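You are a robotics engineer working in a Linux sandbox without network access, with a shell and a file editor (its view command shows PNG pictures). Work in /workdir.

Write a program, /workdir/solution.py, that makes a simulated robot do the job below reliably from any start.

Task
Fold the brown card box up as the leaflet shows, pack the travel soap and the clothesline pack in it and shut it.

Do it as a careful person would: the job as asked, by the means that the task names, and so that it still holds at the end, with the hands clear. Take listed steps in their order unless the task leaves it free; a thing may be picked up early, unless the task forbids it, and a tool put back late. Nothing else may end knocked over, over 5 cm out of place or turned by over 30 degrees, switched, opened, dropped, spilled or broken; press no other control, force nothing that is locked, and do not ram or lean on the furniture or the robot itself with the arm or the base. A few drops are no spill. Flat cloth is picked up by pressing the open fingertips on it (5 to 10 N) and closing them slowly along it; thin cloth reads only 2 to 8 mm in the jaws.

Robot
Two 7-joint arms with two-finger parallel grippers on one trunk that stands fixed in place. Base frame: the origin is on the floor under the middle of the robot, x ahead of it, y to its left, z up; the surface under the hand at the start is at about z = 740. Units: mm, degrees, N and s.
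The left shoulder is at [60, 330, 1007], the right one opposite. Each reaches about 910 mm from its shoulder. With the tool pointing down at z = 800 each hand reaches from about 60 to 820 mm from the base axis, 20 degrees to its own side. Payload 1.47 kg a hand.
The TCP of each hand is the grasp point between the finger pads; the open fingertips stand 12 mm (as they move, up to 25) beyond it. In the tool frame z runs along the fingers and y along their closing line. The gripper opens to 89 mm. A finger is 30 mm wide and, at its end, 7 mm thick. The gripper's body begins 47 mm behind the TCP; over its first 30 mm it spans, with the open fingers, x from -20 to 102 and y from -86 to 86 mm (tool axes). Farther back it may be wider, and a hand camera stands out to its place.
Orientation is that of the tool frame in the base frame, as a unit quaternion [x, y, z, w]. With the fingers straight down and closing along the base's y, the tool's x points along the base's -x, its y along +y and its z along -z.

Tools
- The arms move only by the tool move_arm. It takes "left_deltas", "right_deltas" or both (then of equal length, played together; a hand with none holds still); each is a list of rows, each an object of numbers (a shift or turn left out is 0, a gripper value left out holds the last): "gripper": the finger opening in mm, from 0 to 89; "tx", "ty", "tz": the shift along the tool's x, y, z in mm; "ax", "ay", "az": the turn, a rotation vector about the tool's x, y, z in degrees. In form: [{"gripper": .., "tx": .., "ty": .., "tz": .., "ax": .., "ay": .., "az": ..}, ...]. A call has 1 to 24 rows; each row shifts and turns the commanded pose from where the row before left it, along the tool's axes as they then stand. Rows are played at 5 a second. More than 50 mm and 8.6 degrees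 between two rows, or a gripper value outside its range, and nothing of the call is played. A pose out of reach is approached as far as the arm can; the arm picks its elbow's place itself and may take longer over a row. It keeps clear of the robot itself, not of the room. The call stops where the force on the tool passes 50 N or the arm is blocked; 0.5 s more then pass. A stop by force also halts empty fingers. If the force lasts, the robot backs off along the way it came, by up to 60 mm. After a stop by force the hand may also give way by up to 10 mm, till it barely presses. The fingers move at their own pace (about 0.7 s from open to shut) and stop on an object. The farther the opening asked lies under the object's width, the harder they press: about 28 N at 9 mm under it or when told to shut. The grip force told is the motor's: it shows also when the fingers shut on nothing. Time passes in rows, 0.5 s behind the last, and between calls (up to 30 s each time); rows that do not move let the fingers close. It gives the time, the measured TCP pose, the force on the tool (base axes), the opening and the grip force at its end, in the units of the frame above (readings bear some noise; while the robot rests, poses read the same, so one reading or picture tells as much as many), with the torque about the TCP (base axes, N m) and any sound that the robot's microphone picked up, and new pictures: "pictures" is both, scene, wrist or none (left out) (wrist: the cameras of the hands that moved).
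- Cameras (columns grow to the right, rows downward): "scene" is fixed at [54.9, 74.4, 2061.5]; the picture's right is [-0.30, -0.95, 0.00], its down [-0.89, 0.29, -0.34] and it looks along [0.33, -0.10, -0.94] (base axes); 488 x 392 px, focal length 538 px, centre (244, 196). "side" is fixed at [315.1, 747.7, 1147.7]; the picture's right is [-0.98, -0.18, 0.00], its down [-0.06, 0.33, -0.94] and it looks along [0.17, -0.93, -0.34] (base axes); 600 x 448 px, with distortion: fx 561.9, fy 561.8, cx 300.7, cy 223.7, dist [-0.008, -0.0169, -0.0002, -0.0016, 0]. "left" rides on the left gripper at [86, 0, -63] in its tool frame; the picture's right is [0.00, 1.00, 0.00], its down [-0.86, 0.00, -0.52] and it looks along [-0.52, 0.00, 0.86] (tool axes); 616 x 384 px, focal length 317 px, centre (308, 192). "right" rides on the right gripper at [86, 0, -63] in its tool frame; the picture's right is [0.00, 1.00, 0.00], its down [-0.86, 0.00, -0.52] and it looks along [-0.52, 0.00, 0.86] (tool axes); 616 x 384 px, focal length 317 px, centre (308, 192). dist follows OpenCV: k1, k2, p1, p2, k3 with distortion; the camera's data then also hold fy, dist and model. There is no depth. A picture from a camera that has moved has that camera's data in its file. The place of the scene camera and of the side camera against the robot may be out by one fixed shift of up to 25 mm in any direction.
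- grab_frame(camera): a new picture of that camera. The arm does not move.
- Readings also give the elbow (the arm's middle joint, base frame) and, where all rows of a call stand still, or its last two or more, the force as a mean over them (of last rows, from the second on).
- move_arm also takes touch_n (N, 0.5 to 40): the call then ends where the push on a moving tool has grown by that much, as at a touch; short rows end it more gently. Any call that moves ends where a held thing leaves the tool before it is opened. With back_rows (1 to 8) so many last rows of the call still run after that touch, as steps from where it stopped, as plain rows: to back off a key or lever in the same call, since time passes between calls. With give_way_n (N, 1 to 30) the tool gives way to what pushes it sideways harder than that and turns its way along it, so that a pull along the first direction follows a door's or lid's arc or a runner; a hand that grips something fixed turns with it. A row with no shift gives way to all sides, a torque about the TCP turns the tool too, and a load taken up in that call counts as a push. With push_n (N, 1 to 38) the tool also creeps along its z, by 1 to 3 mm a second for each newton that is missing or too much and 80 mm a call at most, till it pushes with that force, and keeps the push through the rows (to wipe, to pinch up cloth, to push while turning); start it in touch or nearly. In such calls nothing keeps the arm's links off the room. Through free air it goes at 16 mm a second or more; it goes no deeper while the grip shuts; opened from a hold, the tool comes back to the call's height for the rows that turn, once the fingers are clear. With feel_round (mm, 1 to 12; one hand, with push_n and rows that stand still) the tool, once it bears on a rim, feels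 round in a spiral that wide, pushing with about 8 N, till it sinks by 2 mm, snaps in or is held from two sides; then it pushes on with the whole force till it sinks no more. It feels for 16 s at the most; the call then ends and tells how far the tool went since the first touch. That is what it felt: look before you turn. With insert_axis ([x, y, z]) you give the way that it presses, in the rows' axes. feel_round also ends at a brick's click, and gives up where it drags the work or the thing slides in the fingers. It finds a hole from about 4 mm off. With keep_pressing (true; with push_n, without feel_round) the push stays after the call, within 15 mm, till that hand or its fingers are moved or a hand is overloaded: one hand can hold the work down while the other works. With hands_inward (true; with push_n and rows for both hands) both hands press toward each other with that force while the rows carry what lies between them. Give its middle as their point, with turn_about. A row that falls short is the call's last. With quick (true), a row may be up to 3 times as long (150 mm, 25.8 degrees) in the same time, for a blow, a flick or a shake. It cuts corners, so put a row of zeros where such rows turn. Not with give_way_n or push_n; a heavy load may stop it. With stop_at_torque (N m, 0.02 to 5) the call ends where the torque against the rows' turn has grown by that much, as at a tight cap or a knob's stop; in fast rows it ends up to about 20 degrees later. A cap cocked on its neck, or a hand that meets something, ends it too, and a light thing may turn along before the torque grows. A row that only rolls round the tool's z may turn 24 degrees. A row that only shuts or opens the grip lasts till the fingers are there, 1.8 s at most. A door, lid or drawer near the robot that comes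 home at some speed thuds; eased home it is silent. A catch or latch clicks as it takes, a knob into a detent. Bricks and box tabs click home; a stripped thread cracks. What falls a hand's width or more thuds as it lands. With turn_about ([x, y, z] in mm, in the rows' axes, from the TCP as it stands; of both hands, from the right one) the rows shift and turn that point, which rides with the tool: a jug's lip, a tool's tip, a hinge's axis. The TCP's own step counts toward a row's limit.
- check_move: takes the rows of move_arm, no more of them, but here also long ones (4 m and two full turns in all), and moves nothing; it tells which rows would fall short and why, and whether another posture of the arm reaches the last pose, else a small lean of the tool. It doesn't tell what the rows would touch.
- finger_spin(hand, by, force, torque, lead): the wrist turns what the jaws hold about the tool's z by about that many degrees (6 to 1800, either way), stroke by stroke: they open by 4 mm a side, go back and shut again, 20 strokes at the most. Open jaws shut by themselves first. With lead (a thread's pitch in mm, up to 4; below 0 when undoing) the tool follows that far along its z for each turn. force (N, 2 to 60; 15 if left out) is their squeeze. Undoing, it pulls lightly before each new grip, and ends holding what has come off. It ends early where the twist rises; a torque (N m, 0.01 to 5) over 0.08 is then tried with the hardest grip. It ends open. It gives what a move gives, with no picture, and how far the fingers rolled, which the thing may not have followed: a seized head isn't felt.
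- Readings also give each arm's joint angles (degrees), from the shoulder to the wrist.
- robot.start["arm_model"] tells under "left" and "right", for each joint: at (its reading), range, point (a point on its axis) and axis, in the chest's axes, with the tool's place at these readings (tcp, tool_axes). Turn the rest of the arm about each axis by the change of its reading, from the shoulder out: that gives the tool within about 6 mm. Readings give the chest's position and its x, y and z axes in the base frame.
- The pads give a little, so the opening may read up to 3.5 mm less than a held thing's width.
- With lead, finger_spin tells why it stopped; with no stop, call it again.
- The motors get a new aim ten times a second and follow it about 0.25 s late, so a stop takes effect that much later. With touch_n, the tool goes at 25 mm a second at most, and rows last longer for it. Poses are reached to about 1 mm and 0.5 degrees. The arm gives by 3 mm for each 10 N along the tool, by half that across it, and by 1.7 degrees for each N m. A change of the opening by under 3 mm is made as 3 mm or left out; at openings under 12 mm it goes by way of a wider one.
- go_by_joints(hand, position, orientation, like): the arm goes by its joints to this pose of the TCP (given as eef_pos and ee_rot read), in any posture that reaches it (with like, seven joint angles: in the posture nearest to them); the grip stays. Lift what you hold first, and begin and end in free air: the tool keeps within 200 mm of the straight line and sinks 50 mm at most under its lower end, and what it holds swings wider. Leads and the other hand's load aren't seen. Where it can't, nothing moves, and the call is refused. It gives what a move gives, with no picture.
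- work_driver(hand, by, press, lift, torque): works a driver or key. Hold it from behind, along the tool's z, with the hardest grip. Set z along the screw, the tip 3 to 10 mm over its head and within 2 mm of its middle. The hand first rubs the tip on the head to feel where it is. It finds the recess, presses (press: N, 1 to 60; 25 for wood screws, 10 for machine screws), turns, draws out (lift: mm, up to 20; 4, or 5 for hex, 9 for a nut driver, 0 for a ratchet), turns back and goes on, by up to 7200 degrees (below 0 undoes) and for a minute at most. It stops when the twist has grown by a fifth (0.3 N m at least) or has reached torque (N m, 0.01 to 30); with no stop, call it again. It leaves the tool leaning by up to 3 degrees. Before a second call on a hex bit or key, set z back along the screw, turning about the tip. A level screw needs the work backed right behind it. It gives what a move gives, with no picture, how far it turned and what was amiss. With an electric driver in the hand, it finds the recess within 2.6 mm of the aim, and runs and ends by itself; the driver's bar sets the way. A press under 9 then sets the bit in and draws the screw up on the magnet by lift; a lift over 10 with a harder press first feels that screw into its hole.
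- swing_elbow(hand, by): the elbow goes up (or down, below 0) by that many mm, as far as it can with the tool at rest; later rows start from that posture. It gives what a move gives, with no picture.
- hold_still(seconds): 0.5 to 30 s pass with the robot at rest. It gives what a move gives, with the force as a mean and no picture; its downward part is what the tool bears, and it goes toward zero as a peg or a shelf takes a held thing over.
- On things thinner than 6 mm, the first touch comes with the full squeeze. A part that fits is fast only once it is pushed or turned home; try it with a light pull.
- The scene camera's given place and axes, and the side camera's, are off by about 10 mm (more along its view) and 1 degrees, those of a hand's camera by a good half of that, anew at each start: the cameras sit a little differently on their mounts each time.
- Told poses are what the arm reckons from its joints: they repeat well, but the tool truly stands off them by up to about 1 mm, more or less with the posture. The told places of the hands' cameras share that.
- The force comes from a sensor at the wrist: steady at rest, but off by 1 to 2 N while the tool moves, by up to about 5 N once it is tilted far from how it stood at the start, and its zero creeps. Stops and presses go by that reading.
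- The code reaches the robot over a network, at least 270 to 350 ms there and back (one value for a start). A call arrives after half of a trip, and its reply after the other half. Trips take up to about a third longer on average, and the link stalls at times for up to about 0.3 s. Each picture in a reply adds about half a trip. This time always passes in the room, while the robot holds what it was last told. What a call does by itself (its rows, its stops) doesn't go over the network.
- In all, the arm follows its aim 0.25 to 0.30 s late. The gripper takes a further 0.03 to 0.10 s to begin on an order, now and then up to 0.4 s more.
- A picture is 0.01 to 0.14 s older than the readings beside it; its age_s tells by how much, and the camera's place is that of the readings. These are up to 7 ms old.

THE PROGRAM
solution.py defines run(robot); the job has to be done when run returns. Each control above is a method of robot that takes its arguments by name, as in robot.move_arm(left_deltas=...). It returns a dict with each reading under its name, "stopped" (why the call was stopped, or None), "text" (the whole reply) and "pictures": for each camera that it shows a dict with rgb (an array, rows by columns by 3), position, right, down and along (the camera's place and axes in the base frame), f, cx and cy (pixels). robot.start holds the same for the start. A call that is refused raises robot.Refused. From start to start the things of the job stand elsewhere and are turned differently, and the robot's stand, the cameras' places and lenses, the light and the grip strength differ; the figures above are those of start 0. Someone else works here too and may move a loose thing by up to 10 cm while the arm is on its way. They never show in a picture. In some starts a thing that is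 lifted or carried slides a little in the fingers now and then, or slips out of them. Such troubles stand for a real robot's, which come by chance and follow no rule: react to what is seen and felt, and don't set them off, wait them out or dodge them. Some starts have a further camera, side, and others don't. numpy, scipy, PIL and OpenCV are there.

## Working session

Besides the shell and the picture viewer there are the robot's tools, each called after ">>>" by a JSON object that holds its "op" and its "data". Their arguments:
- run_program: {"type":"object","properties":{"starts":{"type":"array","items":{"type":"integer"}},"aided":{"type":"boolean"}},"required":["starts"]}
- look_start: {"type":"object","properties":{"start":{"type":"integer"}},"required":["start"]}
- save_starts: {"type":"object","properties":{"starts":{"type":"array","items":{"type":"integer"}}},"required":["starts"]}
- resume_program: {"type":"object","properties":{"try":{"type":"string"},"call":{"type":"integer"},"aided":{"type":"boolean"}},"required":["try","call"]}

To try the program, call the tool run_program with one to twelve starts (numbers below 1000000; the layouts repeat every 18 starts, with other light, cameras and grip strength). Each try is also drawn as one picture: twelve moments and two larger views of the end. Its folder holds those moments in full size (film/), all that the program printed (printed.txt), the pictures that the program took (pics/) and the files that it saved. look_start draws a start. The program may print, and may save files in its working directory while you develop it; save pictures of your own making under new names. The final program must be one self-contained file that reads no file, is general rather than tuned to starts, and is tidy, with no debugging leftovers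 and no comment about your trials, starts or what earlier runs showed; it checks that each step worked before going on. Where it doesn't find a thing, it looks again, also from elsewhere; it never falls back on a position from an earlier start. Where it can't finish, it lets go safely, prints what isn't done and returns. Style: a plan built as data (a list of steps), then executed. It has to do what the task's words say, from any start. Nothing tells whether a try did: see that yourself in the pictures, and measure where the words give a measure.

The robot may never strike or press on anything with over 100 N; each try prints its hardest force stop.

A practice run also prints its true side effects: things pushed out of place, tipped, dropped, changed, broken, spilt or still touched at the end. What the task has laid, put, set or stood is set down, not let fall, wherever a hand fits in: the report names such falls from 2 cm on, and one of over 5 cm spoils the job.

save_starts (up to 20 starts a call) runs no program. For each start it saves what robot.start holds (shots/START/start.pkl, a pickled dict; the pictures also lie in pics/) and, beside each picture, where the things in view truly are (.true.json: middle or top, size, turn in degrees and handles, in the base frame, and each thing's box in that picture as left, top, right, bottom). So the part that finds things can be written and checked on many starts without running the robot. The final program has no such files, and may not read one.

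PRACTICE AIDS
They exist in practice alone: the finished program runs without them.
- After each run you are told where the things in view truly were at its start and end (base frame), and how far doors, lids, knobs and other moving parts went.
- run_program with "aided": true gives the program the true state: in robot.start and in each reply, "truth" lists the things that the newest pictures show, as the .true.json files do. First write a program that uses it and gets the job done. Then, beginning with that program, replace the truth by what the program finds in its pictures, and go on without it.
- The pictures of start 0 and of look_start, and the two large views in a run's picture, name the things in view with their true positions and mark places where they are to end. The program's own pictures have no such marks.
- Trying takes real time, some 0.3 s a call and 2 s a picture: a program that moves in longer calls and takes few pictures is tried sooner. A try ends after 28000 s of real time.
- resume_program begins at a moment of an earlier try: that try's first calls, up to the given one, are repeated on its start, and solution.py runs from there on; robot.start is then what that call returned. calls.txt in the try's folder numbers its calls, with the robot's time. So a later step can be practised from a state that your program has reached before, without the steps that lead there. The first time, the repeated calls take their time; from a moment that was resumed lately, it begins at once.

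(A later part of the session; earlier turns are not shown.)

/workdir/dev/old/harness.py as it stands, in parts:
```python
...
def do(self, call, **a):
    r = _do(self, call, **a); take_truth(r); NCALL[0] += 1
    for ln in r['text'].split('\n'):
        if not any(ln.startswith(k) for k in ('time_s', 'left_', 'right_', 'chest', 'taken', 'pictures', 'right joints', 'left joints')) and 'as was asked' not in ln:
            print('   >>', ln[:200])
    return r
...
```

>>> {"op": "run_program", "data": {"starts": [4,11,15,2,9,13], "aided": true}}

```text
start 4: the program ran to its end; ended at 526 s after 239 calls; force stops 0; side effects: none; picture: runs/033_start4/film.png
truly, at the start (base frame, mm): brown card box middle [495.0, -295.0, 741.0], turned 165.0 degrees; travel soap middle [365.0, 40.0, 753.0], turned -90.0 degrees; brown card box inside top [495.0, -296.0, 743.0], turned 165.0 degrees; clothesline pack middle [455.0, 40.0, 753.0], turned -90.0 degrees; blue goods tray middle [410.0, 40.0, 746.0], turned -90.0 degrees; brown card box inner wall middle [541.0, -121.0, 741.0], turned to -0.0 degrees (shut 90.0, open 0.0); brown card box right front ear middle [417.0, -158.0, 741.0], turned to -0.0 degrees (shut 90.0, open 0.0); brown card box wall top middle [533.0, -152.0, 741.0], turned to -0.0 degrees (shut 90.0, open 0.0); brown card box front wall middle [525.0, -183.0, 741.0], turned to -0.0 degrees (shut 90.0, open 0.0); brown card box right side middle [388.0, -267.0, 741.0], turned to -0.0 degrees (shut 90.0, open 0.0); brown card box right back ear middle [360.0, -376.0, 741.0], turned to 0.0 degrees (shut 90.0, open 0.0); brown card box back wall middle [466.0, -407.0, 741.0], turned to -0.0 degrees (shut 90.0, open 0.0);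 brown card box left front ear middle [631.0, -214.0, 741.0], turned to -0.0 degrees (shut 90.0, open 0.0); brown card box right lid wing middle [341.0, -492.0, 741.0], turned to 0.0 degrees (shut 90.0, open 0.0)
truly, at the end (base frame, mm): brown card box middle [456.0, -277.0, 742.0], turned 178.0 degrees; travel soap middle [365.0, 40.0, 753.0], turned -90.0 degrees; brown card box inside top [456.0, -279.0, 743.0], turned 178.0 degrees; clothesline pack middle [455.0, 40.0, 753.0], turned -90.0 degrees; brown card box inner wall middle [460.0, -167.0, 803.0], turned to 69.5 degrees (shut 90.0, open 0.0); brown card box left back ear middle [506.0, -365.0, 772.0], turned to 85.4 degrees (shut 90.0, open 0.0); brown card box right back ear middle [399.0, -360.0, 772.0], turned to 86.8 degrees (shut 90.0, open 0.0); brown card box wall top middle [461.0, -145.0, 782.0], turned to 31.4 degrees (shut 90.0, open 0.0); brown card box left side middle [538.0, -281.0, 771.0], turned to 87.3 degrees (shut 90.0, open 0.0); brown card box right side middle [373.0, -274.0, 771.0], turned to 87.8 degrees (shut 90.0, open 0.0); brown card box right front ear middle [406.0, -191.0, 772.0], turned to 87.2 degrees (shut 90.0, open 0.0); brown card box left front ear middle [513.0, -194.0, 772.0], turned to 84.3 degrees (shut 90.0, open 0.0); brown card box front wall middle [460.0, -169.0, 760.0], turned to 40.2 degrees (shut 90.0, open 0.0); brown card box back wall middle [451.0, -393.0, 741.0], turned to -0.0 degrees (shut 90.0, open 0.0); brown card box lid middle [446.0, -503.0, 741.0], turned to -0.0 degrees (shut 90.0, open 0.0); brown card box left lid wing middle [546.0, -511.0, 742.0], turned to 0.1 degrees (shut 90.0, open 0.0)
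truly, parts that move: brown card box inner wall turns from 90 (shut) to 0 (open) degrees: -0 at the start, -0 to 120.3 on the way, 69.5 at the end; brown card box right front ear turns from 90 (shut) to 0 (open) degrees: -0 at the start, -27.3 to 152 on the way, 87.2 at the end; brown card box wall top turns from 90 (shut) to 0 (open) degrees: -0 at the start, -0 to 65 on the way, 31.4 at the end; brown card box front wall turns from 90 (shut) to 0 (open) degrees: -0 at the start, -0 to 91 on the way, 40.2 at the end; brown card box right side turns from 90 (shut) to 0 (open) degrees: -0 at the start, -0 to 146.1 on the way, 87.8 at the end; brown card box right back ear turns from 90 (shut) to 0 (open) degrees: 0 at the start, -27.2 to 148.4 on the way, 86.8 at the end; brown card box back wall turns from 90 (shut) to 0 (open) degrees: -0 at the start, -0 to -0 on the way, -0 at the end; brown card box left front ear turns from 90 (shut) to 0 (open) degrees: -0 at the start, -25.1 to 145.5 on the way, 84.3 at the end
press the inner wall's tabs home: the tabs have not clicked home
press the inner wall's tabs home: the tabs have not clicked home
press the inner wall's tabs home: the front wall stands at 40 degrees
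Not done: press the inner wall's tabs home; fold the back wall up; hold the lid down with the left hand; fold the lid's right wing; fold the lid's left wing; fold the lid's flap; raise the back wall and the lid; pack the travel soap; pack the clothesline pack; shut the lid

start 11: the program ran to its end; ended at 944 s after 410 calls; force stops 0; side effects: none; picture: runs/033_start11/film.png
truly, at the start (base frame, mm): brown card box middle [415.0, -279.0, 741.0], turned -169.0 degrees; travel soap middle [365.0, 140.0, 753.0], turned -90.0 degrees; brown card box inside top [416.0, -281.0, 743.0], turned -169.0 degrees; clothesline pack middle [455.0, 140.0, 753.0], turned -90.0 degrees; brown card box right side middle [307.0, -301.0, 741.0], turned to -0.0 degrees (shut 90.0, open 0.0); blue goods tray middle [410.0, 140.0, 746.0], turned -90.0 degrees; brown card box inner wall middle [379.0, -103.0, 741.0], turned to 0.0 degrees (shut 90.0, open 0.0); brown card box right back ear middle [329.0, -411.0, 741.0], turned to 0.0 degrees (shut 90.0, open 0.0); brown card box right front ear middle [285.0, -191.0, 741.0], turned to -0.0 degrees (shut 90.0, open 0.0); brown card box back wall middle [438.0, -393.0, 741.0], turned to -0.0 degrees (shut 90.0, open 0.0); brown card box front wall middle [392.0, -166.0, 741.0], turned to -0.0 degrees (shut 90.0, open 0.0); brown card box wall top middle [386.0, -134.0, 741.0], turned to -0.0 degrees (shut 90.0, open 0.0); brown card box left side middle [524.0, -257.0, 741.0], turned to -0.0 degrees (shut 90.0, open 0.0); brown card box left front ear middle [501.0, -147.0, 741.0], turned to -0.0 degrees (shut 90.0, open 0.0); brown card box left back ear middle [546.0, -368.0, 741.0], turned to 0.0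 degrees (shut 90.0, open 0.0); brown card box right lid wing middle [363.0, -524.0, 741.0], turned to 0.0 degrees (shut 90.0, open 0.0)
truly, at the end (base frame, mm): brown card box middle [462.0, -31.0, 741.0], turned -180.0 degrees; travel soap middle [461.0, -73.0, 751.0], turned 180.0 degrees; brown card box inside top [462.0, -33.0, 743.0], turned -180.0 degrees; clothesline pack middle [462.0, -7.0, 751.0], turned -180.0 degrees; brown card box wall top middle [462.0, 53.0, 800.0], turned to 88.1 degrees (shut 90.0, open 0.0); brown card box front wall middle [462.0, 56.0, 771.0], turned to 89.5 degrees (shut 90.0, open 0.0); brown card box lid flap middle [462.0, 44.0, 776.0], turned to 87.9 degrees (shut 90.0, open 0.0); brown card box inner wall middle [462.0, 49.0, 771.0], turned to 91.1 degrees (shut 90.0, open 0.0); brown card box left front ear middle [515.0, 53.0, 771.0], turned to 89.6 degrees (shut 90.0, open 0.0); brown card box right front ear middle [410.0, 53.0, 771.0], turned to 89.6 degrees (shut 90.0, open 0.0); blue goods tray middle [410.0, 140.0, 746.0], turned -90.0 degrees; brown card box lid middle [462.0, -38.0, 800.0], turned to 91.9 degrees (shut 90.0, open 0.0); brown card box left lid wing middle [538.0, -34.0, 777.0], turned to 93.3 degrees (shut 90.0, open 0.0); brown card box right lid wing middle [386.0, -34.0, 777.0], turned to 91.8 degrees (shut 90.0, open 0.0); brown card box left side middle [544.0, -31.0, 771.0], turned to 89.6 degrees (shut 90.0, open 0.0); brown card box right side middle [381.0, -31.0, 771.0], turned to 89.6 degrees (shut 90.0, open 0.0)
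truly, parts that move: brown card box right side turns from 90 (shut) to 0 (open) degrees: -0 at the start, -0 to 146 on the way, 89.6 at the end; brown card box inner wall turns from 90 (shut) to 0 (open) degrees: 0 at the start, 0 to 109.3 on the way, 91.1 at the end; brown card box right back ear turns from 90 (shut) to 0 (open) degrees: 0 at the start, -27.1 to 152.4 on the way, 89.5 at the end; brown card box right front ear turns from 90 (shut) to 0 (open) degrees: -0 at the start, -27.1 to 149.8 on the way, 89.6 at the end; brown card box back wall turns from 90 (shut) to 0 (open) degrees: -0 at the start, -0 to 90.4 on the way, 87.8 at the end; brown card box front wall turns from 90 (shut) to 0 (open) degrees: -0 at the start, -0 to 90.6 on the way, 89.5 at the end; brown card box wall top turns from 90 (shut) to 0 (open) degrees: -0 at the start, -0 to 98 on the way, 88.1 at the end; brown card box left side turns from 90 (shut) to 0 (open) degrees: -0 at the start, -0 to 145.7 on the way, 89.6 at the end
The box is folded, packed and shut.

start 15: the program ran to its end; ended at 581 s after 236 calls; force stops 0; side effects: none; picture: runs/033_start15/film.png
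truly, at the start (base frame, mm): brown card box middle [380.0, -285.0, 741.0], turned -180.0 degrees; travel soap middle [364.0, 26.0, 753.0], turned -84.0 degrees; brown card box inside top [380.0, -287.0, 743.0], turned -180.0 degrees; clothesline pack middle [453.0, 35.0, 753.0], turned -84.0 degrees; blue goods tray middle [409.0, 31.0, 746.0], turned -84.0 degrees; brown card box inner wall middle [380.0, -105.0, 741.0], turned to -0.0 degrees (shut 90.0, open 0.0); brown card box wall top middle [380.0, -137.0, 741.0], turned to -0.0 degrees (shut 90.0, open 0.0); brown card box left front ear middle [491.0, -172.0, 741.0], turned to -0.0 degrees (shut 90.0, open 0.0); brown card box front wall middle [380.0, -169.0, 741.0], turned to -0.0 degrees (shut 90.0, open 0.0); brown card box right front ear middle [270.0, -173.0, 741.0], turned to -0.0 degrees (shut 90.0, open 0.0); brown card box left side middle [491.0, -285.0, 741.0], turned to -0.0 degrees (shut 90.0, open 0.0); brown card box back wall middle [381.0, -401.0, 741.0], turned to -0.0 degrees (shut 90.0, open 0.0); brown card box lid middle [381.0, -511.0, 741.0], turned to 0.0 degrees (shut 90.0, open 0.0); brown card box left lid wing middle [480.0, -515.0, 741.0], turned to 0.0 degrees (shut 90.0, open 0.0); brown card box left back ear middle [491.0, -398.0, 741.0], turned to 0.0 degrees (shut 90.0, open 0.0); brown card box right side middle [270.0, -285.0, 741.0], turned to -0.0 degrees (shut 90.0, open 0.0)
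truly, at the end (base frame, mm): brown card box middle [461.0, -153.0, 741.0], turned -180.0 degrees; travel soap middle [364.0, 26.0, 753.0], turned -84.0 degrees; brown card box inside top [461.0, -155.0, 743.0], turned -180.0 degrees; clothesline pack middle [453.0, 35.0, 753.0], turned -84.0 degrees; brown card box lid middle [462.0, -379.0, 748.0], turned to -2.4 degrees (shut 90.0, open 0.0); brown card box right lid wing middle [362.0, -383.0, 748.0], turned to 0.1 degrees (shut 90.0, open 0.0); brown card box back wall middle [462.0, -269.0, 743.0], turned to 3.9 degrees (shut 90.0, open 0.0); brown card box right back ear middle [409.0, -238.0, 771.0], turned to 86.6 degrees (shut 90.0, open 0.0); brown card box left lid wing middle [562.0, -383.0, 748.0], turned to 0.1 degrees (shut 90.0, open 0.0); brown card box left back ear middle [514.0, -238.0, 771.0], turned to 86.2 degrees (shut 90.0, open 0.0); brown card box lid flap middle [462.0, -485.0, 751.0], turned to 1.3 degrees (shut 90.0, open 0.0); brown card box right side middle [380.0, -153.0, 771.0], turned to 89.8 degrees (shut 90.0, open 0.0); brown card box left side middle [543.0, -153.0, 771.0], turned to 89.7 degrees (shut 90.0, open 0.0); box leaflet middle [745.0, -288.0, 873.0], turned -84.0 degrees; brown card box wall top middle [461.0, -70.0, 800.0], turned to 86.7 degrees (shut 90.0, open 0.0); brown card box inner wall middle [461.0, -74.0, 771.0], turned to 92.6 degrees (shut 90.0, open 0.0)
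truly, parts that move: brown card box inner wall turns from 90 (shut) to 0 (open) degrees: -0 at the start, -0 to 109.5 on the way, 92.6 at the end; brown card box wall top turns from 90 (shut) to 0 (open) degrees: -0 at the start, -0 to 97.5 on the way, 86.7 at the end; brown card box left front ear turns from 90 (shut) to 0 (open) degrees: -0 at the start, -26.2 to 147.4 on the way, 89.6 at the end; brown card box front wall turns from 90 (shut) to 0 (open) degrees: -0 at the start, -0 to 90.6 on the way, 89.5 at the end; brown card box right front ear turns from 90 (shut) to 0 (open) degrees: -0 at the start, -26.3 to 145.5 on the way, 89.6 at the end; brown card box left side turns from 90 (shut) to 0 (open) degrees: -0 at the start, -0 to 145.7 on the way, 89.7 at the end; brown card box back wall turns from 90 (shut) to 0 (open) degrees: -0 at the start, -0.3 to 26.5 on the way, 3.9 at the end; brown card box lid turns from 90 (shut) to 0 (open) degrees: 0 at the start, -2.4 to 5.9 on the way, -2.4 at the end
hold the lid down with the left hand: the left arm fell short: out of reach
hold the lid down with the left hand: the left arm fell short: out of reach
hold the lid down with the left hand: the left arm fell short: out of reach
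Not done: hold the lid down with the left hand; fold the lid's right wing; fold the lid's left wing; fold the lid's flap; raise the back wall and the lid; pack the travel soap; pack the clothesline pack; shut the lid

start 2: the program ran to its end; ended at 968 s after 428 calls; force stops 0; side effects: none; picture: runs/033_start2/film.png
truly, at the start (base frame, mm): brown card box middle [529.0, -148.0, 741.0], turned -151.0 degrees; travel soap middle [515.0, 190.0, 753.0], turned -90.0 degrees; brown card box inside top [530.0, -149.0, 743.0], turned -151.0 degrees; clothesline pack middle [605.0, 190.0, 753.0], turned -90.0 degrees; brown card box right side middle [433.0, -202.0, 741.0], turned to -0.0 degrees (shut 90.0, open 0.0); brown card box right front ear middle [378.0, -103.0, 741.0], turned to -0.0 degrees (shut 90.0, open 0.0); blue goods tray middle [560.0, 190.0, 746.0], turned -90.0 degrees; brown card box right back ear middle [488.0, -300.0, 741.0], turned to 0.0 degrees (shut 90.0, open 0.0); brown card box front wall middle [473.0, -47.0, 741.0], turned to -0.0 degrees (shut 90.0, open 0.0); brown card box back wall middle [586.0, -249.0, 741.0], turned to -0.0 degrees (shut 90.0, open 0.0); brown card box inner wall middle [442.0, 10.0, 741.0], turned to -0.0 degrees (shut 90.0, open 0.0); brown card box wall top middle [457.0, -18.0, 741.0], turned to -0.0 degrees (shut 90.0, open 0.0); brown card box left side middle [626.0, -94.0, 741.0], turned to -0.0 degrees (shut 90.0, open 0.0); brown card box left front ear middle [571.0, 4.0, 741.0], turned to -0.0 degrees (shut 90.0, open 0.0); brown card box right lid wing middle [554.0, -397.0, 741.0], turned to 0.0 degrees (shut 90.0, open 0.0); brown card box left back ear middle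 [681.0, -192.0, 741.0], turned to 0.0 degrees (shut 90.0, open 0.0)
truly, at the end (base frame, mm): brown card box middle [550.0, -21.0, 741.0], turned 180.0 degrees; travel soap middle [549.0, -63.0, 751.0], turned 180.0 degrees; brown card box inside top [550.0, -22.0, 743.0], turned 180.0 degrees; clothesline pack middle [549.0, 3.0, 751.0], turned 180.0 degrees; brown card box wall top middle [550.0, 63.0, 800.0], turned to 88.2 degrees (shut 90.0, open 0.0); brown card box front wall middle [550.0, 66.0, 771.0], turned to 89.5 degrees (shut 90.0, open 0.0); brown card box lid flap middle [550.0, 54.0, 775.0], turned to 87.5 degrees (shut 90.0, open 0.0); blue goods tray middle [560.0, 190.0, 746.0], turned -90.0 degrees; brown card box inner wall middle [550.0, 59.0, 771.0], turned to 91.1 degrees (shut 90.0, open 0.0); brown card box right front ear middle [498.0, 63.0, 771.0], turned to 89.6 degrees (shut 90.0, open 0.0); brown card box left front ear middle [602.0, 63.0, 771.0], turned to 89.6 degrees (shut 90.0, open 0.0); brown card box lid middle [550.0, -28.0, 799.0], turned to 92.3 degrees (shut 90.0, open 0.0); brown card box left lid wing middle [625.0, -24.0, 777.0], turned to 94.1 degrees (shut 90.0, open 0.0); brown card box right lid wing middle [474.0, -24.0, 777.0], turned to 91.9 degrees (shut 90.0, open 0.0); brown card box right side middle [468.0, -21.0, 771.0], turned to 89.4 degrees (shut 90.0, open 0.0); brown card box left side middle [632.0, -21.0, 771.0], turned to 89.3 degrees (shut 90.0, open 0.0)
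truly, parts that move: brown card box right side turns from 90 (shut) to 0 (open) degrees: -0 at the start, -0 to 146.7 on the way, 89.4 at the end; brown card box right front ear turns from 90 (shut) to 0 (open) degrees: -0 at the start, -27.9 to 150 on the way, 89.6 at the end; brown card box right back ear turns from 90 (shut) to 0 (open) degrees: 0 at the start, -27.9 to 149.3 on the way, 89.5 at the end; brown card box front wall turns from 90 (shut) to 0 (open) degrees: -0 at the start, -0 to 90.8 on the way, 89.5 at the end; brown card box back wall turns from 90 (shut) to 0 (open) degrees: -0 at the start, -0.2 to 90.4 on the way, 87.8 at the end; brown card box inner wall turns from 90 (shut) to 0 (open) degrees: -0 at the start, -0 to 110 on the way, 91.1 at the end; brown card box wall top turns from 90 (shut) to 0 (open) degrees: -0 at the start, -0.1 to 96.7 on the way, 88.2 at the end; brown card box left side turns from 90 (shut) to 0 (open) degrees: -0 at the start, -0 to 145.1 on the way, 89.3 at the end
pack the travel soap: the left hand met something on its way down
The box is folded, packed and shut.

start 9: the program ran to its end; ended at 914 s after 404 calls; force stops 0; side effects: none; picture: runs/033_start9/film.png
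truly, at the start (base frame, mm): brown card box middle [603.0, -146.0, 741.0], turned 158.0 degrees; travel soap middle [515.0, 140.0, 753.0], turned -90.0 degrees; brown card box inside top [603.0, -148.0, 743.0], turned 158.0 degrees; clothesline pack middle [605.0, 140.0, 753.0], turned -90.0 degrees; brown card box right back ear middle [458.0, -209.0, 741.0], turned to 0.0 degrees (shut 90.0, open 0.0); brown card box right lid wing middle [424.0, -322.0, 741.0], turned to 0.0 degrees (shut 90.0, open 0.0); brown card box back wall middle [560.0, -254.0, 741.0], turned to -0.0 degrees (shut 90.0, open 0.0); brown card box lid middle [518.0, -356.0, 741.0], turned to 0.0 degrees (shut 90.0, open 0.0); brown card box right side middle [501.0, -105.0, 741.0], turned to -0.0 degrees (shut 90.0, open 0.0); brown card box lid flap middle [478.0, -454.0, 741.0], turned to 0.0 degrees (shut 90.0, open 0.0); brown card box left lid wing middle [609.0, -397.0, 741.0], turned to 0.0 degrees (shut 90.0, open 0.0); brown card box left back ear middle [663.0, -292.0, 741.0], turned to 0.0 degrees (shut 90.0, open 0.0); brown card box left side middle [706.0, -188.0, 741.0], turned to -0.0 degrees (shut 90.0, open 0.0); brown card box right front ear middle [543.0, 0.0, 741.0], turned to -0.0 degrees (shut 90.0, open 0.0); blue goods tray middle [560.0, 140.0, 746.0], turned -90.0 degrees; brown card box front wall middle [647.0, -39.0, 741.0], turned to -0.0 degrees (shut 90.0, open 0.0)
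truly, at the end (base frame, mm): brown card box middle [550.0, -31.0, 741.0], turned 180.0 degrees; travel soap middle [548.0, -72.0, 751.0], turned 180.0 degrees; brown card box inside top [550.0, -33.0, 743.0], turned 180.0 degrees; clothesline pack middle [547.0, -6.0, 751.0], turned -180.0 degrees; brown card box wall top middle [550.0, 52.0, 800.0], turned to 86.8 degrees (shut 90.0, open 0.0); brown card box front wall middle [550.0, 56.0, 771.0], turned to 89.5 degrees (shut 90.0, open 0.0); blue goods tray middle [560.0, 140.0, 746.0], turned -90.0 degrees; brown card box lid flap middle [550.0, 44.0, 775.0], turned to 87.6 degrees (shut 90.0, open 0.0); brown card box inner wall middle [550.0, 48.0, 771.0], turned to 92.5 degrees (shut 90.0, open 0.0); brown card box right front ear middle [497.0, 52.0, 771.0], turned to 89.6 degrees (shut 90.0, open 0.0); brown card box left front ear middle [602.0, 52.0, 771.0], turned to 89.6 degrees (shut 90.0, open 0.0); brown card box lid middle [550.0, -38.0, 799.0], turned to 92.3 degrees (shut 90.0, open 0.0); brown card box right lid wing middle [473.0, -35.0, 777.0], turned to 92.1 degrees (shut 90.0, open 0.0); brown card box left lid wing middle [625.0, -35.0, 777.0], turned to 93.8 degrees (shut 90.0, open 0.0); brown card box right side middle [468.0, -31.0, 771.0], turned to 89.3 degrees (shut 90.0, open 0.0); brown card box left side middle [631.0, -32.0, 771.0], turned to 89.3 degrees (shut 90.0, open 0.0)
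truly, parts that move: brown card box right back ear turns from 90 (shut) to 0 (open) degrees: 0 at the start, -27.1 to 151.5 on the way, 89.4 at the end; brown card box right lid wing turns from 90 (shut) to 0 (open) degrees: 0 at the start, 0 to 156.5 on the way, 92.1 at the end; brown card box back wall turns from 90 (shut) to 0 (open) degrees: -0 at the start, -0.1 to 90.4 on the way, 87.8 at the end; brown card box lid turns from 90 (shut) to 0 (open) degrees: 0 at the start, -1.8 to 92.3 on the way, 92.3 at the end; brown card box right side turns from 90 (shut) to 0 (open) degrees: -0 at the start, -0 to 146 on the way, 89.3 at the end; brown card box lid flap turns from 90 (shut) to 0 (open) degrees: 0 at the start, 0 to 112.8 on the way, 87.6 at the end; brown card box left lid wing turns from 90 (shut) to 0 (open) degrees: 0 at the start, 0 to 160.4 on the way, 93.8 at the end; brown card box left back ear turns from 90 (shut) to 0 (open) degrees: 0 at the start, -27.9 to 147.6 on the way, 89.4 at the end
The box is folded, packed and shut.

start 13: the program ran to its end; ended at 946 s after 399 calls; force stops 0; side effects: none; picture: runs/033_start13/film.png
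truly, at the start (base frame, mm): brown card box middle [486.0, -151.0, 741.0], turned 154.0 degrees; travel soap middle [468.0, 225.0, 753.0], turned -122.0 degrees; brown card box inside top [485.0, -153.0, 743.0], turned 154.0 degrees; clothesline pack middle [544.0, 177.0, 753.0], turned -122.0 degrees; brown card box right back ear middle [338.0, -205.0, 741.0], turned to 0.0 degrees (shut 90.0, open 0.0); blue goods tray middle [506.0, 201.0, 746.0], turned -122.0 degrees; brown card box right side middle [386.0, -103.0, 741.0], turned to -0.0 degrees (shut 90.0, open 0.0); brown card box right front ear middle [435.0, -2.0, 741.0], turned to -0.0 degrees (shut 90.0, open 0.0); brown card box back wall middle [436.0, -255.0, 741.0], turned to -0.0 degrees (shut 90.0, open 0.0); brown card box right lid wing middle [297.0, -315.0, 741.0], turned to 0.0 degrees (shut 90.0, open 0.0); brown card box lid middle [388.0, -355.0, 741.0], turned to 0.0 degrees (shut 90.0, open 0.0); brown card box inner wall middle [564.0, 11.0, 741.0], turned to 0.0 degrees (shut 90.0, open 0.0); brown card box wall top middle [550.0, -18.0, 741.0], turned to -0.0 degrees (shut 90.0, open 0.0); brown card box left back ear middle [537.0, -300.0, 741.0], turned to 0.0 degrees (shut 90.0, open 0.0); brown card box front wall middle [536.0, -47.0, 741.0], turned to -0.0 degrees (shut 90.0, open 0.0); brown card box left side middle [586.0, -199.0, 741.0], turned to -0.0 degrees (shut 90.0, open 0.0)
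truly, at the end (base frame, mm): brown card box middle [497.0, -21.0, 741.0], turned 180.0 degrees; travel soap middle [497.0, -62.0, 751.0], turned 180.0 degrees; brown card box inside top [497.0, -23.0, 743.0], turned 180.0 degrees; clothesline pack middle [497.0, 3.0, 751.0], turned 180.0 degrees; brown card box wall top middle [497.0, 62.0, 800.0], turned to 88.3 degrees (shut 90.0, open 0.0); brown card box front wall middle [497.0, 66.0, 771.0], turned to 89.5 degrees (shut 90.0, open 0.0); brown card box lid flap middle [497.0, 54.0, 776.0], turned to 87.8 degrees (shut 90.0, open 0.0); brown card box inner wall middle [497.0, 59.0, 771.0], turned to 90.9 degrees (shut 90.0, open 0.0); blue goods tray middle [506.0, 201.0, 746.0], turned -122.0 degrees; brown card box right front ear middle [444.0, 62.0, 771.0], turned to 89.6 degrees (shut 90.0, open 0.0); brown card box left front ear middle [549.0, 62.0, 771.0], turned to 89.6 degrees (shut 90.0, open 0.0); brown card box lid middle [497.0, -28.0, 800.0], turned to 92.0 degrees (shut 90.0, open 0.0); brown card box left lid wing middle [572.0, -25.0, 777.0], turned to 93.5 degrees (shut 90.0, open 0.0); brown card box right lid wing middle [421.0, -25.0, 777.0], turned to 92.9 degrees (shut 90.0, open 0.0); brown card box left side middle [578.0, -21.0, 771.0], turned to 89.9 degrees (shut 90.0, open 0.0); brown card box right side middle [415.0, -21.0, 771.0], turned to 89.3 degrees (shut 90.0, open 0.0)
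truly, parts that move: brown card box right back ear turns from 90 (shut) to 0 (open) degrees: 0 at the start, -24.9 to 151 on the way, 89.4 at the end; brown card box right side turns from 90 (shut) to 0 (open) degrees: -0 at the start, -0 to 145.3 on the way, 89.3 at the end; brown card box right front ear turns from 90 (shut) to 0 (open) degrees: -0 at the start, -25 to 148.4 on the way, 89.6 at the end; brown card box back wall turns from 90 (shut) to 0 (open) degrees: -0 at the start, -0 to 90.4 on the way, 87.8 at the end; brown card box right lid wing turns from 90 (shut) to 0 (open) degrees: 0 at the start, 0 to 157.7 on the way, 92.9 at the end; brown card box lid turns from 90 (shut) to 0 (open) degrees: 0 at the start, -2.1 to 92 on the way, 92 at the end; brown card box inner wall turns from 90 (shut) to 0 (open) degrees: 0 at the start, 0 to 109.7 on the way, 90.9 at the end; brown card box wall top turns from 90 (shut) to 0 (open) degrees: -0 at the start, -0 to 97.7 on the way, 88.3 at the end
The box is folded, packed and shut.
```

```bash
cd /workdir && sed -i "s/ln.startswith(k) for k in/ln.strip().startswith(k) for k in/" dev/harness.py && grep -v "stops so far" runs/033_start4/trace.txt | sed -n '/roll the front/,$p' | sed 's/R=[0-9]* L=[0-9]* rb.[0-9]* lb.[0-9]*//' | cut -c1-190 | head -75
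```

```text
# ## roll the front wall over the ears | call 152 t 378 |  rf=88 lf=85 box 457,-279,178
153 move ['push_n', 'keep_pressing', 'insert_axis'] r [-0.5 40.5  3.2] d[ 0.2 -0.   0.1] F[ 1.2  3.7 29.7] w0.0 q4=145 q7=84  rf=88 lf=85 box 457,-279,178
154 move  l [   0.2 -224.2   99.4] d[-0.2  0.2  0.6] F[ 0.2 -0.2 -0.1] w0.0 q4=105 q7=42  rf=88 lf=85 box 457,-278,178
155 move ['touch_n'] l [  -0.4 -223.9   24.5] d[ 0.4 -0.1  0.5] F[ 0.1  0.1 -0.1] w0.0 q4=108 q7=42  rf=88 lf=85 box 457,-278,178
156 move  l [  -1.  -219.2    7.1] d[ 1.  -0.8  0.9] F[-0.1 -0.   0. ] w0.0 q4=105 q7=45  rf=88 lf=85 box 457,-278,178
157 move  l [   0.9 -219.4    0.2] d[ 1.2 -0.4 -2. ] F[-0.4 -1.2  3.8] w0.0 q4=105 q7=46  rf=88 lf=85 box 457,-278,178
158 move  l [   0.4 -207.9   -0. ] d[ 1.7  1.8 -1.8] F[ 0.6 -6.1  7.1] w0.0 q4=103 q7=46  rf=88 lf=85 box 457,-278,178
159 move  l [   0.3 -207.6   -0. ] d[1.3 3.8 0.3] F[ 1.7 -7.5  5.2] w0.0 q4=102 q7=47  rf=88 lf=85 box 457,-278,178
160 move  l [   0.4 -207.6   -0. ] d[1.8 4.7 0.8] F[-0.3 -7.2  3.5] w0.0 q4=102 q7=47  rf=88 lf=85 box 457,-278,178
161 move  l [   0.3 -206.9    5.4] d[1.1 6.  3.9] F[-0.1 -8.   0.1] w0.0 q4=102 q7=47  rf=88 lf=85 T=2 I=2 box 457,-278,178
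162 move  l [   0.3 -205.9   12.9] d[1.2 6.5 4.1] F[ 0.4 -9.5  0.7] w0.0 q4=102 q7=47  rf=88 lf=85 T=5 I=5 box 457,-278,178
163 move  l [   0.3 -202.8   24.1] d[1.8 5.9 2.5] F[-0.4 -9.2  1.6] w0.0 q4=101 q7=47  rf=88 lf=85 F=3 T=9 I=9 box 457,-278,178
164 move  l [   0.5 -196.6   37. ] d[1.9 6.1 1.5] F[ 0.2 -9.1  2.9] w0.0 q4=99 q7=48  rf=88 lf=85 F=3 T=16 I=15 box 457,-279,178
165 move  l [   0.8 -181.7   50.6] d[2.4 3.5 0.5] F[-1.6 -5.1  2.7] w0.0 q4=97 q7=48  rf=88 lf=85 T=38 I=17 box 457,-279,178
166 move  l [  -1.  -223.3    3.8] d[ 1.  -0.7  0.2] F[ 0.2 -0.1  0. ] w0.0 q4=108 q7=43  rf=88 lf=85 T=13 I=2 box 457,-279,178
167 move  l [ -0.4 -96.   96.9] d[ 0.4 44.9 -4.6] F[-0.2 -1.1  1.2] w0.0 q4=77 q7=51  rf=88 lf=85 F=62 T=44 I=12 box 457,-279,178
168 move  l [ -0.4 -50.   93.2] d[ 0.4 -1.1 -0.9] F[ 0.4 -1.1  0.9] w0.0 q4=61 q7=54  rf=92 lf=92 F=90 T=39 I=10 box 457,-279,178
169 move  l [ -0.1 -79.8 115.9] d[ 0.1 -0.6 -0.4] F[-0.8 -0.6  1.5] w43.1 q4=70 q7=53  rf=92 lf=92 F=90 T=40 I=11 box 457,-279,178
170 move  l [  0.4 -76.2 104.9] d[ 0.1 -1.1 -2.3] F[-0.9 -0.1  3.1] w49.6 q4=70 q7=53  rf=95 lf=95 F=91 T=50 I=14 box 457,-279,178
171 move  l [  0.9 -73.1  89.1] d[-0.3 -1.1 -2.6] F[-0.5 -0.4  3.8] w56.8 q4=70 q7=53  rf=99 lf=99 F=91 T=65 I=18 box 457,-279,178
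172 move  l [  0.5 -66.8  75.8] d[ 0.1 -3.3 -4.2] F[-0.2  0.9  5. ] w54.7 q4=69 q7=53  rf=97 lf=97 F=91 T=58 I=43 box 457,-279,178
173 move  l [  0.6 -66.4  63.5] d[-0.1 -2.3 -4.4] F[ 0.9 -1.4  6.6] w47.7 q4=68 q7=53  rf=94 lf=94 F=91 T=56 I=67 box 457,-279,178
174 move  l [  0.3 -68.4  55.7] d[ 0.2 -1.7 -7.7] F[ 2.7 -4.1 10.6] w44.1 q4=69 q7=53  rf=93 lf=93 F=91 T=54 I=84 box 457,-279,178
175 move  l [ -0.5 -70.7  50.3] d[ 1.  -1.1 -8.1] F[ 2.4 -6.  12.3] w39.5 q4=70 q7=53  rf=92 lf=92 F=90 T=54 I=96 box 457,-279,178
176 move  l [ -0.6 -73.2  43.5] d[ 0.6  0.2 -2.7] F[ 0.1 -4.1  5.3] w31.5 q4=70 q7=53  rf=92 lf=92 F=90 T=54 I=98 box 457,-279,178
177 move  l [ -0.7 -76.3  42.6] d[ 0.7  0.3 -0.6] F[-1.4 -2.1  2.4] w26.0 q4=72 q7=53  rf=90 lf=90 F=89 T=55 I=104 box 457,-279,178
178 move  l [ -0.8 -79.2  42.5] d[0.8 0.2 1.6] F[-1.4 -2.1  0.3] w19.6 q4=72 q7=53  rf=90 lf=90 F=90 T=56 I=110 box 457,-279,178
179 move  l [  0.4 -81.5  44.4] d[-0.4  0.   2.6] F[-0.5 -2.3 -3.7] w14.4 q4=73 q7=53  rf=90 lf=90 F=90 T=56 I=116 box 457,-279,178
180 move  l [  0.6 -83.4  46.2] d[-0.6 -0.1  2.7] F[ 0.8 -2.6 -5.6] w10.8 q4=74 q7=53  rf=90 lf=90 F=90 T=57 I=120 box 457,-279,178
181 move  l [  0.7 -84.3  46.3] d[-0.7 -1.7  2.4] F[-0.9  2.5 -7.1] w9.1 q4=75 q7=53  rf=90 lf=90 F=90 T=59 I=120 box 457,-278,178
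182 move  l [  0.8 -84.3  46.3] d[-0.8 -1.7 -5.6] F[ 5.3 -4.3  5.9] w9.1 q4=74 q7=53  rf=90 lf=90 F=90 T=60 I=120 box 457,-278,178
183 move  l [  0.7 -83.8  47.7] d[-0.7 -2.2 -7. ] F[0.2 1.4 1.7] w30.8 q4=75 q7=53  rf=90 lf=90 F=89 T=51 I=111 box 457,-278,178
184 move  l [ -0.  -85.8 110. ] d[ 0.  -0.2  0.7] F[0.2 0.1 0.3] w30.4 q4=72 q7=52  rf=88 lf=85 F=52 T=32 I=70 box 457,-278,178
# ## press the inner wall's tabs home | call 184 t 437 |  rf=88 lf=85 F=52 T=32 I=70 box 457,-278,178
185 move  l [ 40.4 -80.3  84.9] d[-0.4 -0.7  0.1] F[0.2 0.3 0.3] w0.0 q4=80 q7=56  rf=88 lf=85 F=52 T=32 I=70 box 457,-278,178
186 move ['touch_n'] l [ 40.3 -80.5  70. ] d[-0.3 -0.5 -0. ] F[-0.1 -0.3  0.1] w0.0 q4=81 q7=56  rf=88 lf=85 F=51 T=34 I=78 box 457,-278,178
187 move  l [ 40.4 -78.9  65.2] d[-0.4 -2.1 -2.2] F[0.3 0.3 2.8] w0.0 q4=81 q7=56  rf=88 lf=86 F=51 T=35 I=82 box 457,-278,178
188 move  l [ 40.3 -79.3  64.9] d[ 0.4 -2.3 -3.6] F[-0.3  1.   4.2] w0.0 q4=82 q7=56  rf=88 lf=85 F=51 T=35 I=82 box 457,-278,178
189 move  l [ 40.4 -79.4  64.1] d[ 1.8 -4.  -7.6] F[-0.5  1.7  8.3] w0.0 q4=82 q7=56  rf=88 lf=86 F=51 T=35 I=82 box 457,-278,178
190 move  l [ 40.5 -79.1  63.6] d[  3.8  -6.6 -13.7] F[-1.8  2.5 14.5] w0.0 q4=83 q7=56  rf=88 lf=86 F=51 T=35 I=83 box 457,-278,178
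191 move  l [ 40.5 -78.7  62.4] d[  5.4  -9.1 -19.6] F[-2.9  4.9 20.3] w0.0 q4=84 q7=56  rf=89 lf=87 F=51 T=35 I=84 box 457,-278,178
192 move  l [ 40.5 -81.1  85.8] d[-0.5  0.1 -0.8] F[ 0.1  0.4 -0.3] w0.0 q4=80 q7=56  rf=88 lf=85 F=51 T=32 I=70 box 457,-278,178
193 move  l [-39.8 -79.6  85.5] d[-0.2 -1.4 -0.5] F[ 0.3  0.1 -0.2] w0.0 q4=58 q7=50  rf=88 lf=85 F=51 T=32 I=70 box 457,-278,178
194 move ['touch_n'] l [-40.1 -80.   70.5] d[ 0.1 -1.  -0.5] F[-0.1  0.1  0.1] w0.0 q4=60 q7=50  rf=88 lf=85 F=51 T=34 I=78 box 457,-278,178
195 move  l [-40.2 -79.2  65.2] d[ 0.2 -1.8 -2.2] F[1.  0.4 2.4] w0.0 q4=60 q7=50  rf=88 lf=86 F=50 T=35 I=82 box 457,-278,178
196 move  l [-40.1 -79.7  64.8] d[ 1.4 -2.  -3.8] F[-1.2  0.9  4.2] w0.0 q4=61 q7=50  rf=88 lf=85 F=50 T=35 I=82 box 457,-278,178
197 move  l [-40.1 -79.6  64. ] d[ 2.6 -3.6 -7.7] F[-0.8  1.2  8. ] w0.0 q4=62 q7=50  rf=88 lf=86 F=50 T=35 I=83 box 457,-278,178
198 move  l [-40.2 -80.   63.7] d[  4.9  -5.6 -14.1] F[-3.1  2.7 13.5] w0.0 q4=63 q7=50  rf=88 lf=86 F=50 T=35 I=83 box 457,-278,178
199 move  l [-40.2 -80.1  63.2] d[  6.2  -7.5 -21. ] F[-4.4  4.9 19.2] w0.0 q4=65 q7=50  rf=89 lf=86 F=50 T=35 I=84 box 457,-278,178
200 move  l [-40.9 -80.9  85.5] d[ 0.9 -0.1 -0.5] F[0. 0. 0.] w0.0 q4=58 q7=49  rf=88 lf=85 F=50 T=32 I=70 box 457,-278,178
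# press the inner wall's tabs home: the tabs have not clicked home
201 move  l [ 500.7 -200.1  149.8] d[-0.   0.6  0.2] F[ 0.   0.  -0.4] w0.0 q4=50 q7=49  rf=88 lf=85 F=50 T=32 I=70 box 457,-278,178
202 move  l [ 39.8 -81.2  85.7] d[ 0.2  0.2 -0.7] F[-0.1  0.1  0.1] w0.0 q4=81 q7=56  rf=88 lf=85 F=50 T=32 I=70 box 457,-278,178
203 move ['touch_n'] l [ 40.4 -80.9  70.4] d[-0.4 -0.1 -0.4] F[-0.1 -0.   0.3] w0.0 q4=81 q7=56  rf=88 lf=85 F=50 T=34 I=78 box 457,-278,178
204 move  l [ 40.8 -80.2  65. ] d[-0.8 -0.8 -2. ] F[ 1.4 -0.3  2.4] w0.0 q4=82 q7=56  rf=88 lf=86 F=50 T=36 I=82 box 457,-278,178
205 move  l [ 40.8 -80.6  64.7] d[ 0.6 -1.5 -3.9] F[-0.7  1.2  4.1] w0.0 q4=82 q7=56  rf=88 lf=85 F=49 T=36 I=82 box 457,-278,178
206 move  l [ 40.9 -80.5  63.8] d[ 1.8 -3.2 -7.8] F[-0.7  1.5  8.1] w0.0 q4=83 q7=56  rf=88 lf=86 F=49 T=36 I=83 box 457,-278,178
207 move  l [ 40.8 -80.3  63.2] d[  3.9  -5.9 -13.9] F[-2.1  2.7 14.6] w0.0 q4=84 q7=56  rf=89 lf=86 F=49 T=36 I=84 box 457,-278,178
208 move  l [ 40.8 -80.3  62.3] d[  5.3  -7.9 -19.9] F[-2.4  4.  20.7] w0.0 q4=85 q7=56  rf=89 lf=87 F=50 T=36 I=85 box 457,-278,178
209 move  l [ 40.  -80.6  84.9] d[-0.  -0.4  0.1] F[ 0.1 -0.2 -0.8] w0.0 q4=80 q7=56  rf=88 lf=85 F=49 T=32 I=70 box 457,-278,178
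210 move  l [-40.4 -81.7  84.7] d[0.4 0.7 0.3] F[ 0.1 -0.3 -0.7] w0.0 q4=57 q7=50  rf=88 lf=85 F=49 T=32 I=70 box 457,-278,178
211 move ['touch_n'] l [-39.9 -80.9  70.4] d[-0.1 -0.1 -0.4] F[0.2 0.3 0.8] w0.0 q4=58 q7=50  rf=88 lf=85 F=49 T=34 I=79 box 457,-278,178
212 move  l [-40.2 -81.4  64.9] d[ 0.2  0.4 -1.9] F[-0.2  0.1  2. ] w0.0 q4=59 q7=50  rf=88 lf=85 F=49 T=36 I=82 box 457,-278,178
213 move  l [-40.2 -81.1  64.6] d[ 0.9 -0.7 -3.7] F[-0.1  0.3  3.5] w0.0 q4=60 q7=50  rf=88 lf=86 F=49 T=36 I=82 box 457,-278,178
214 move  l [-40.2 -81.6  63.6] d[ 2.9 -2.4 -8. ] F[-2.3  2.1  7.7] w0.0 q4=61 q7=50  rf=88 lf=86 F=49 T=36 I=84 box 457,-278,178
215 move  l [-40.  -81.6  62.9] d[  4.1  -4.3 -13.8] F[-1.6  1.9 13.6] w0.0 q4=62 q7=50  rf=88 lf=86 F=49 T=36 I=84 box 457,-278,178
216 move  l [-40.4 -81.5  62.2] d[  6.7  -6.8 -20.8] F[-2.8  2.5 21.1] w0.0 q4=64 q7=50  rf=88 lf=86 F=49 T=36 I=85 box 457,-278,178
217 move  l [-39.9 -81.   85.7] d[-0.1 -0.  -0.7] F[-0.1 -0.1 -0.9] w0.0 q4=57 q7=50  rf=88 lf=85 F=49 T=32 I=70 box 457,-278,178
# press the inner wall's tabs home: the tabs have not clicked home
218 move  l [ 500.2 -199.5  148.3] d[-0.5  0.1  1.7] F[ 0.4  0.2 -1. ] w0.0 q4=48 q7=50  rf=88 lf=85 F=49 T=32 I=70 box 457,-278,178
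219 move  l [ 39.1 -80.7  85.3] d[ 0.9 -0.3 -0.3] F[-0.2 -0.3 -0.8] w0.0 q4=81 q7=56  rf=88 lf=85 F=49 T=32 I=70 box 457,-278,178
220 move ['touch_n'] l [ 39.9 -80.9  70.5] d[ 0.1 -0.1 -0.5] F[-0.3  0.5  0.7] w0.0 q4=82 q7=56  rf=88 lf=85 F=41 T=34 I=82 box 457,-278,178
221 move  l [ 40.1 -80.5  65.2] d[-0.1 -0.5 -2.2] F[ 0.  -0.2  2.7] w0.0 q4=82 q7=56  rf=88 lf=86 F=38 T=36 I=86 box 457,-278,178
222 move  l [ 40.2 -80.8  64. ] d[ 0.4 -1.1 -2.8] F[-0.4  0.4  3.5] w0.0 q4=82 q7=56  rf=88 lf=86 F=38 T=36 I=87 box 457,-278,178
223 move  l [ 40.2 -82.   61.7] d[ 2.  -2.2 -5.8] F[-0.6  0.1  6.6] w0.0 q4=83 q7=56  rf=90 lf=87 F=36 T=36 I=89 box 457,-278,178
```

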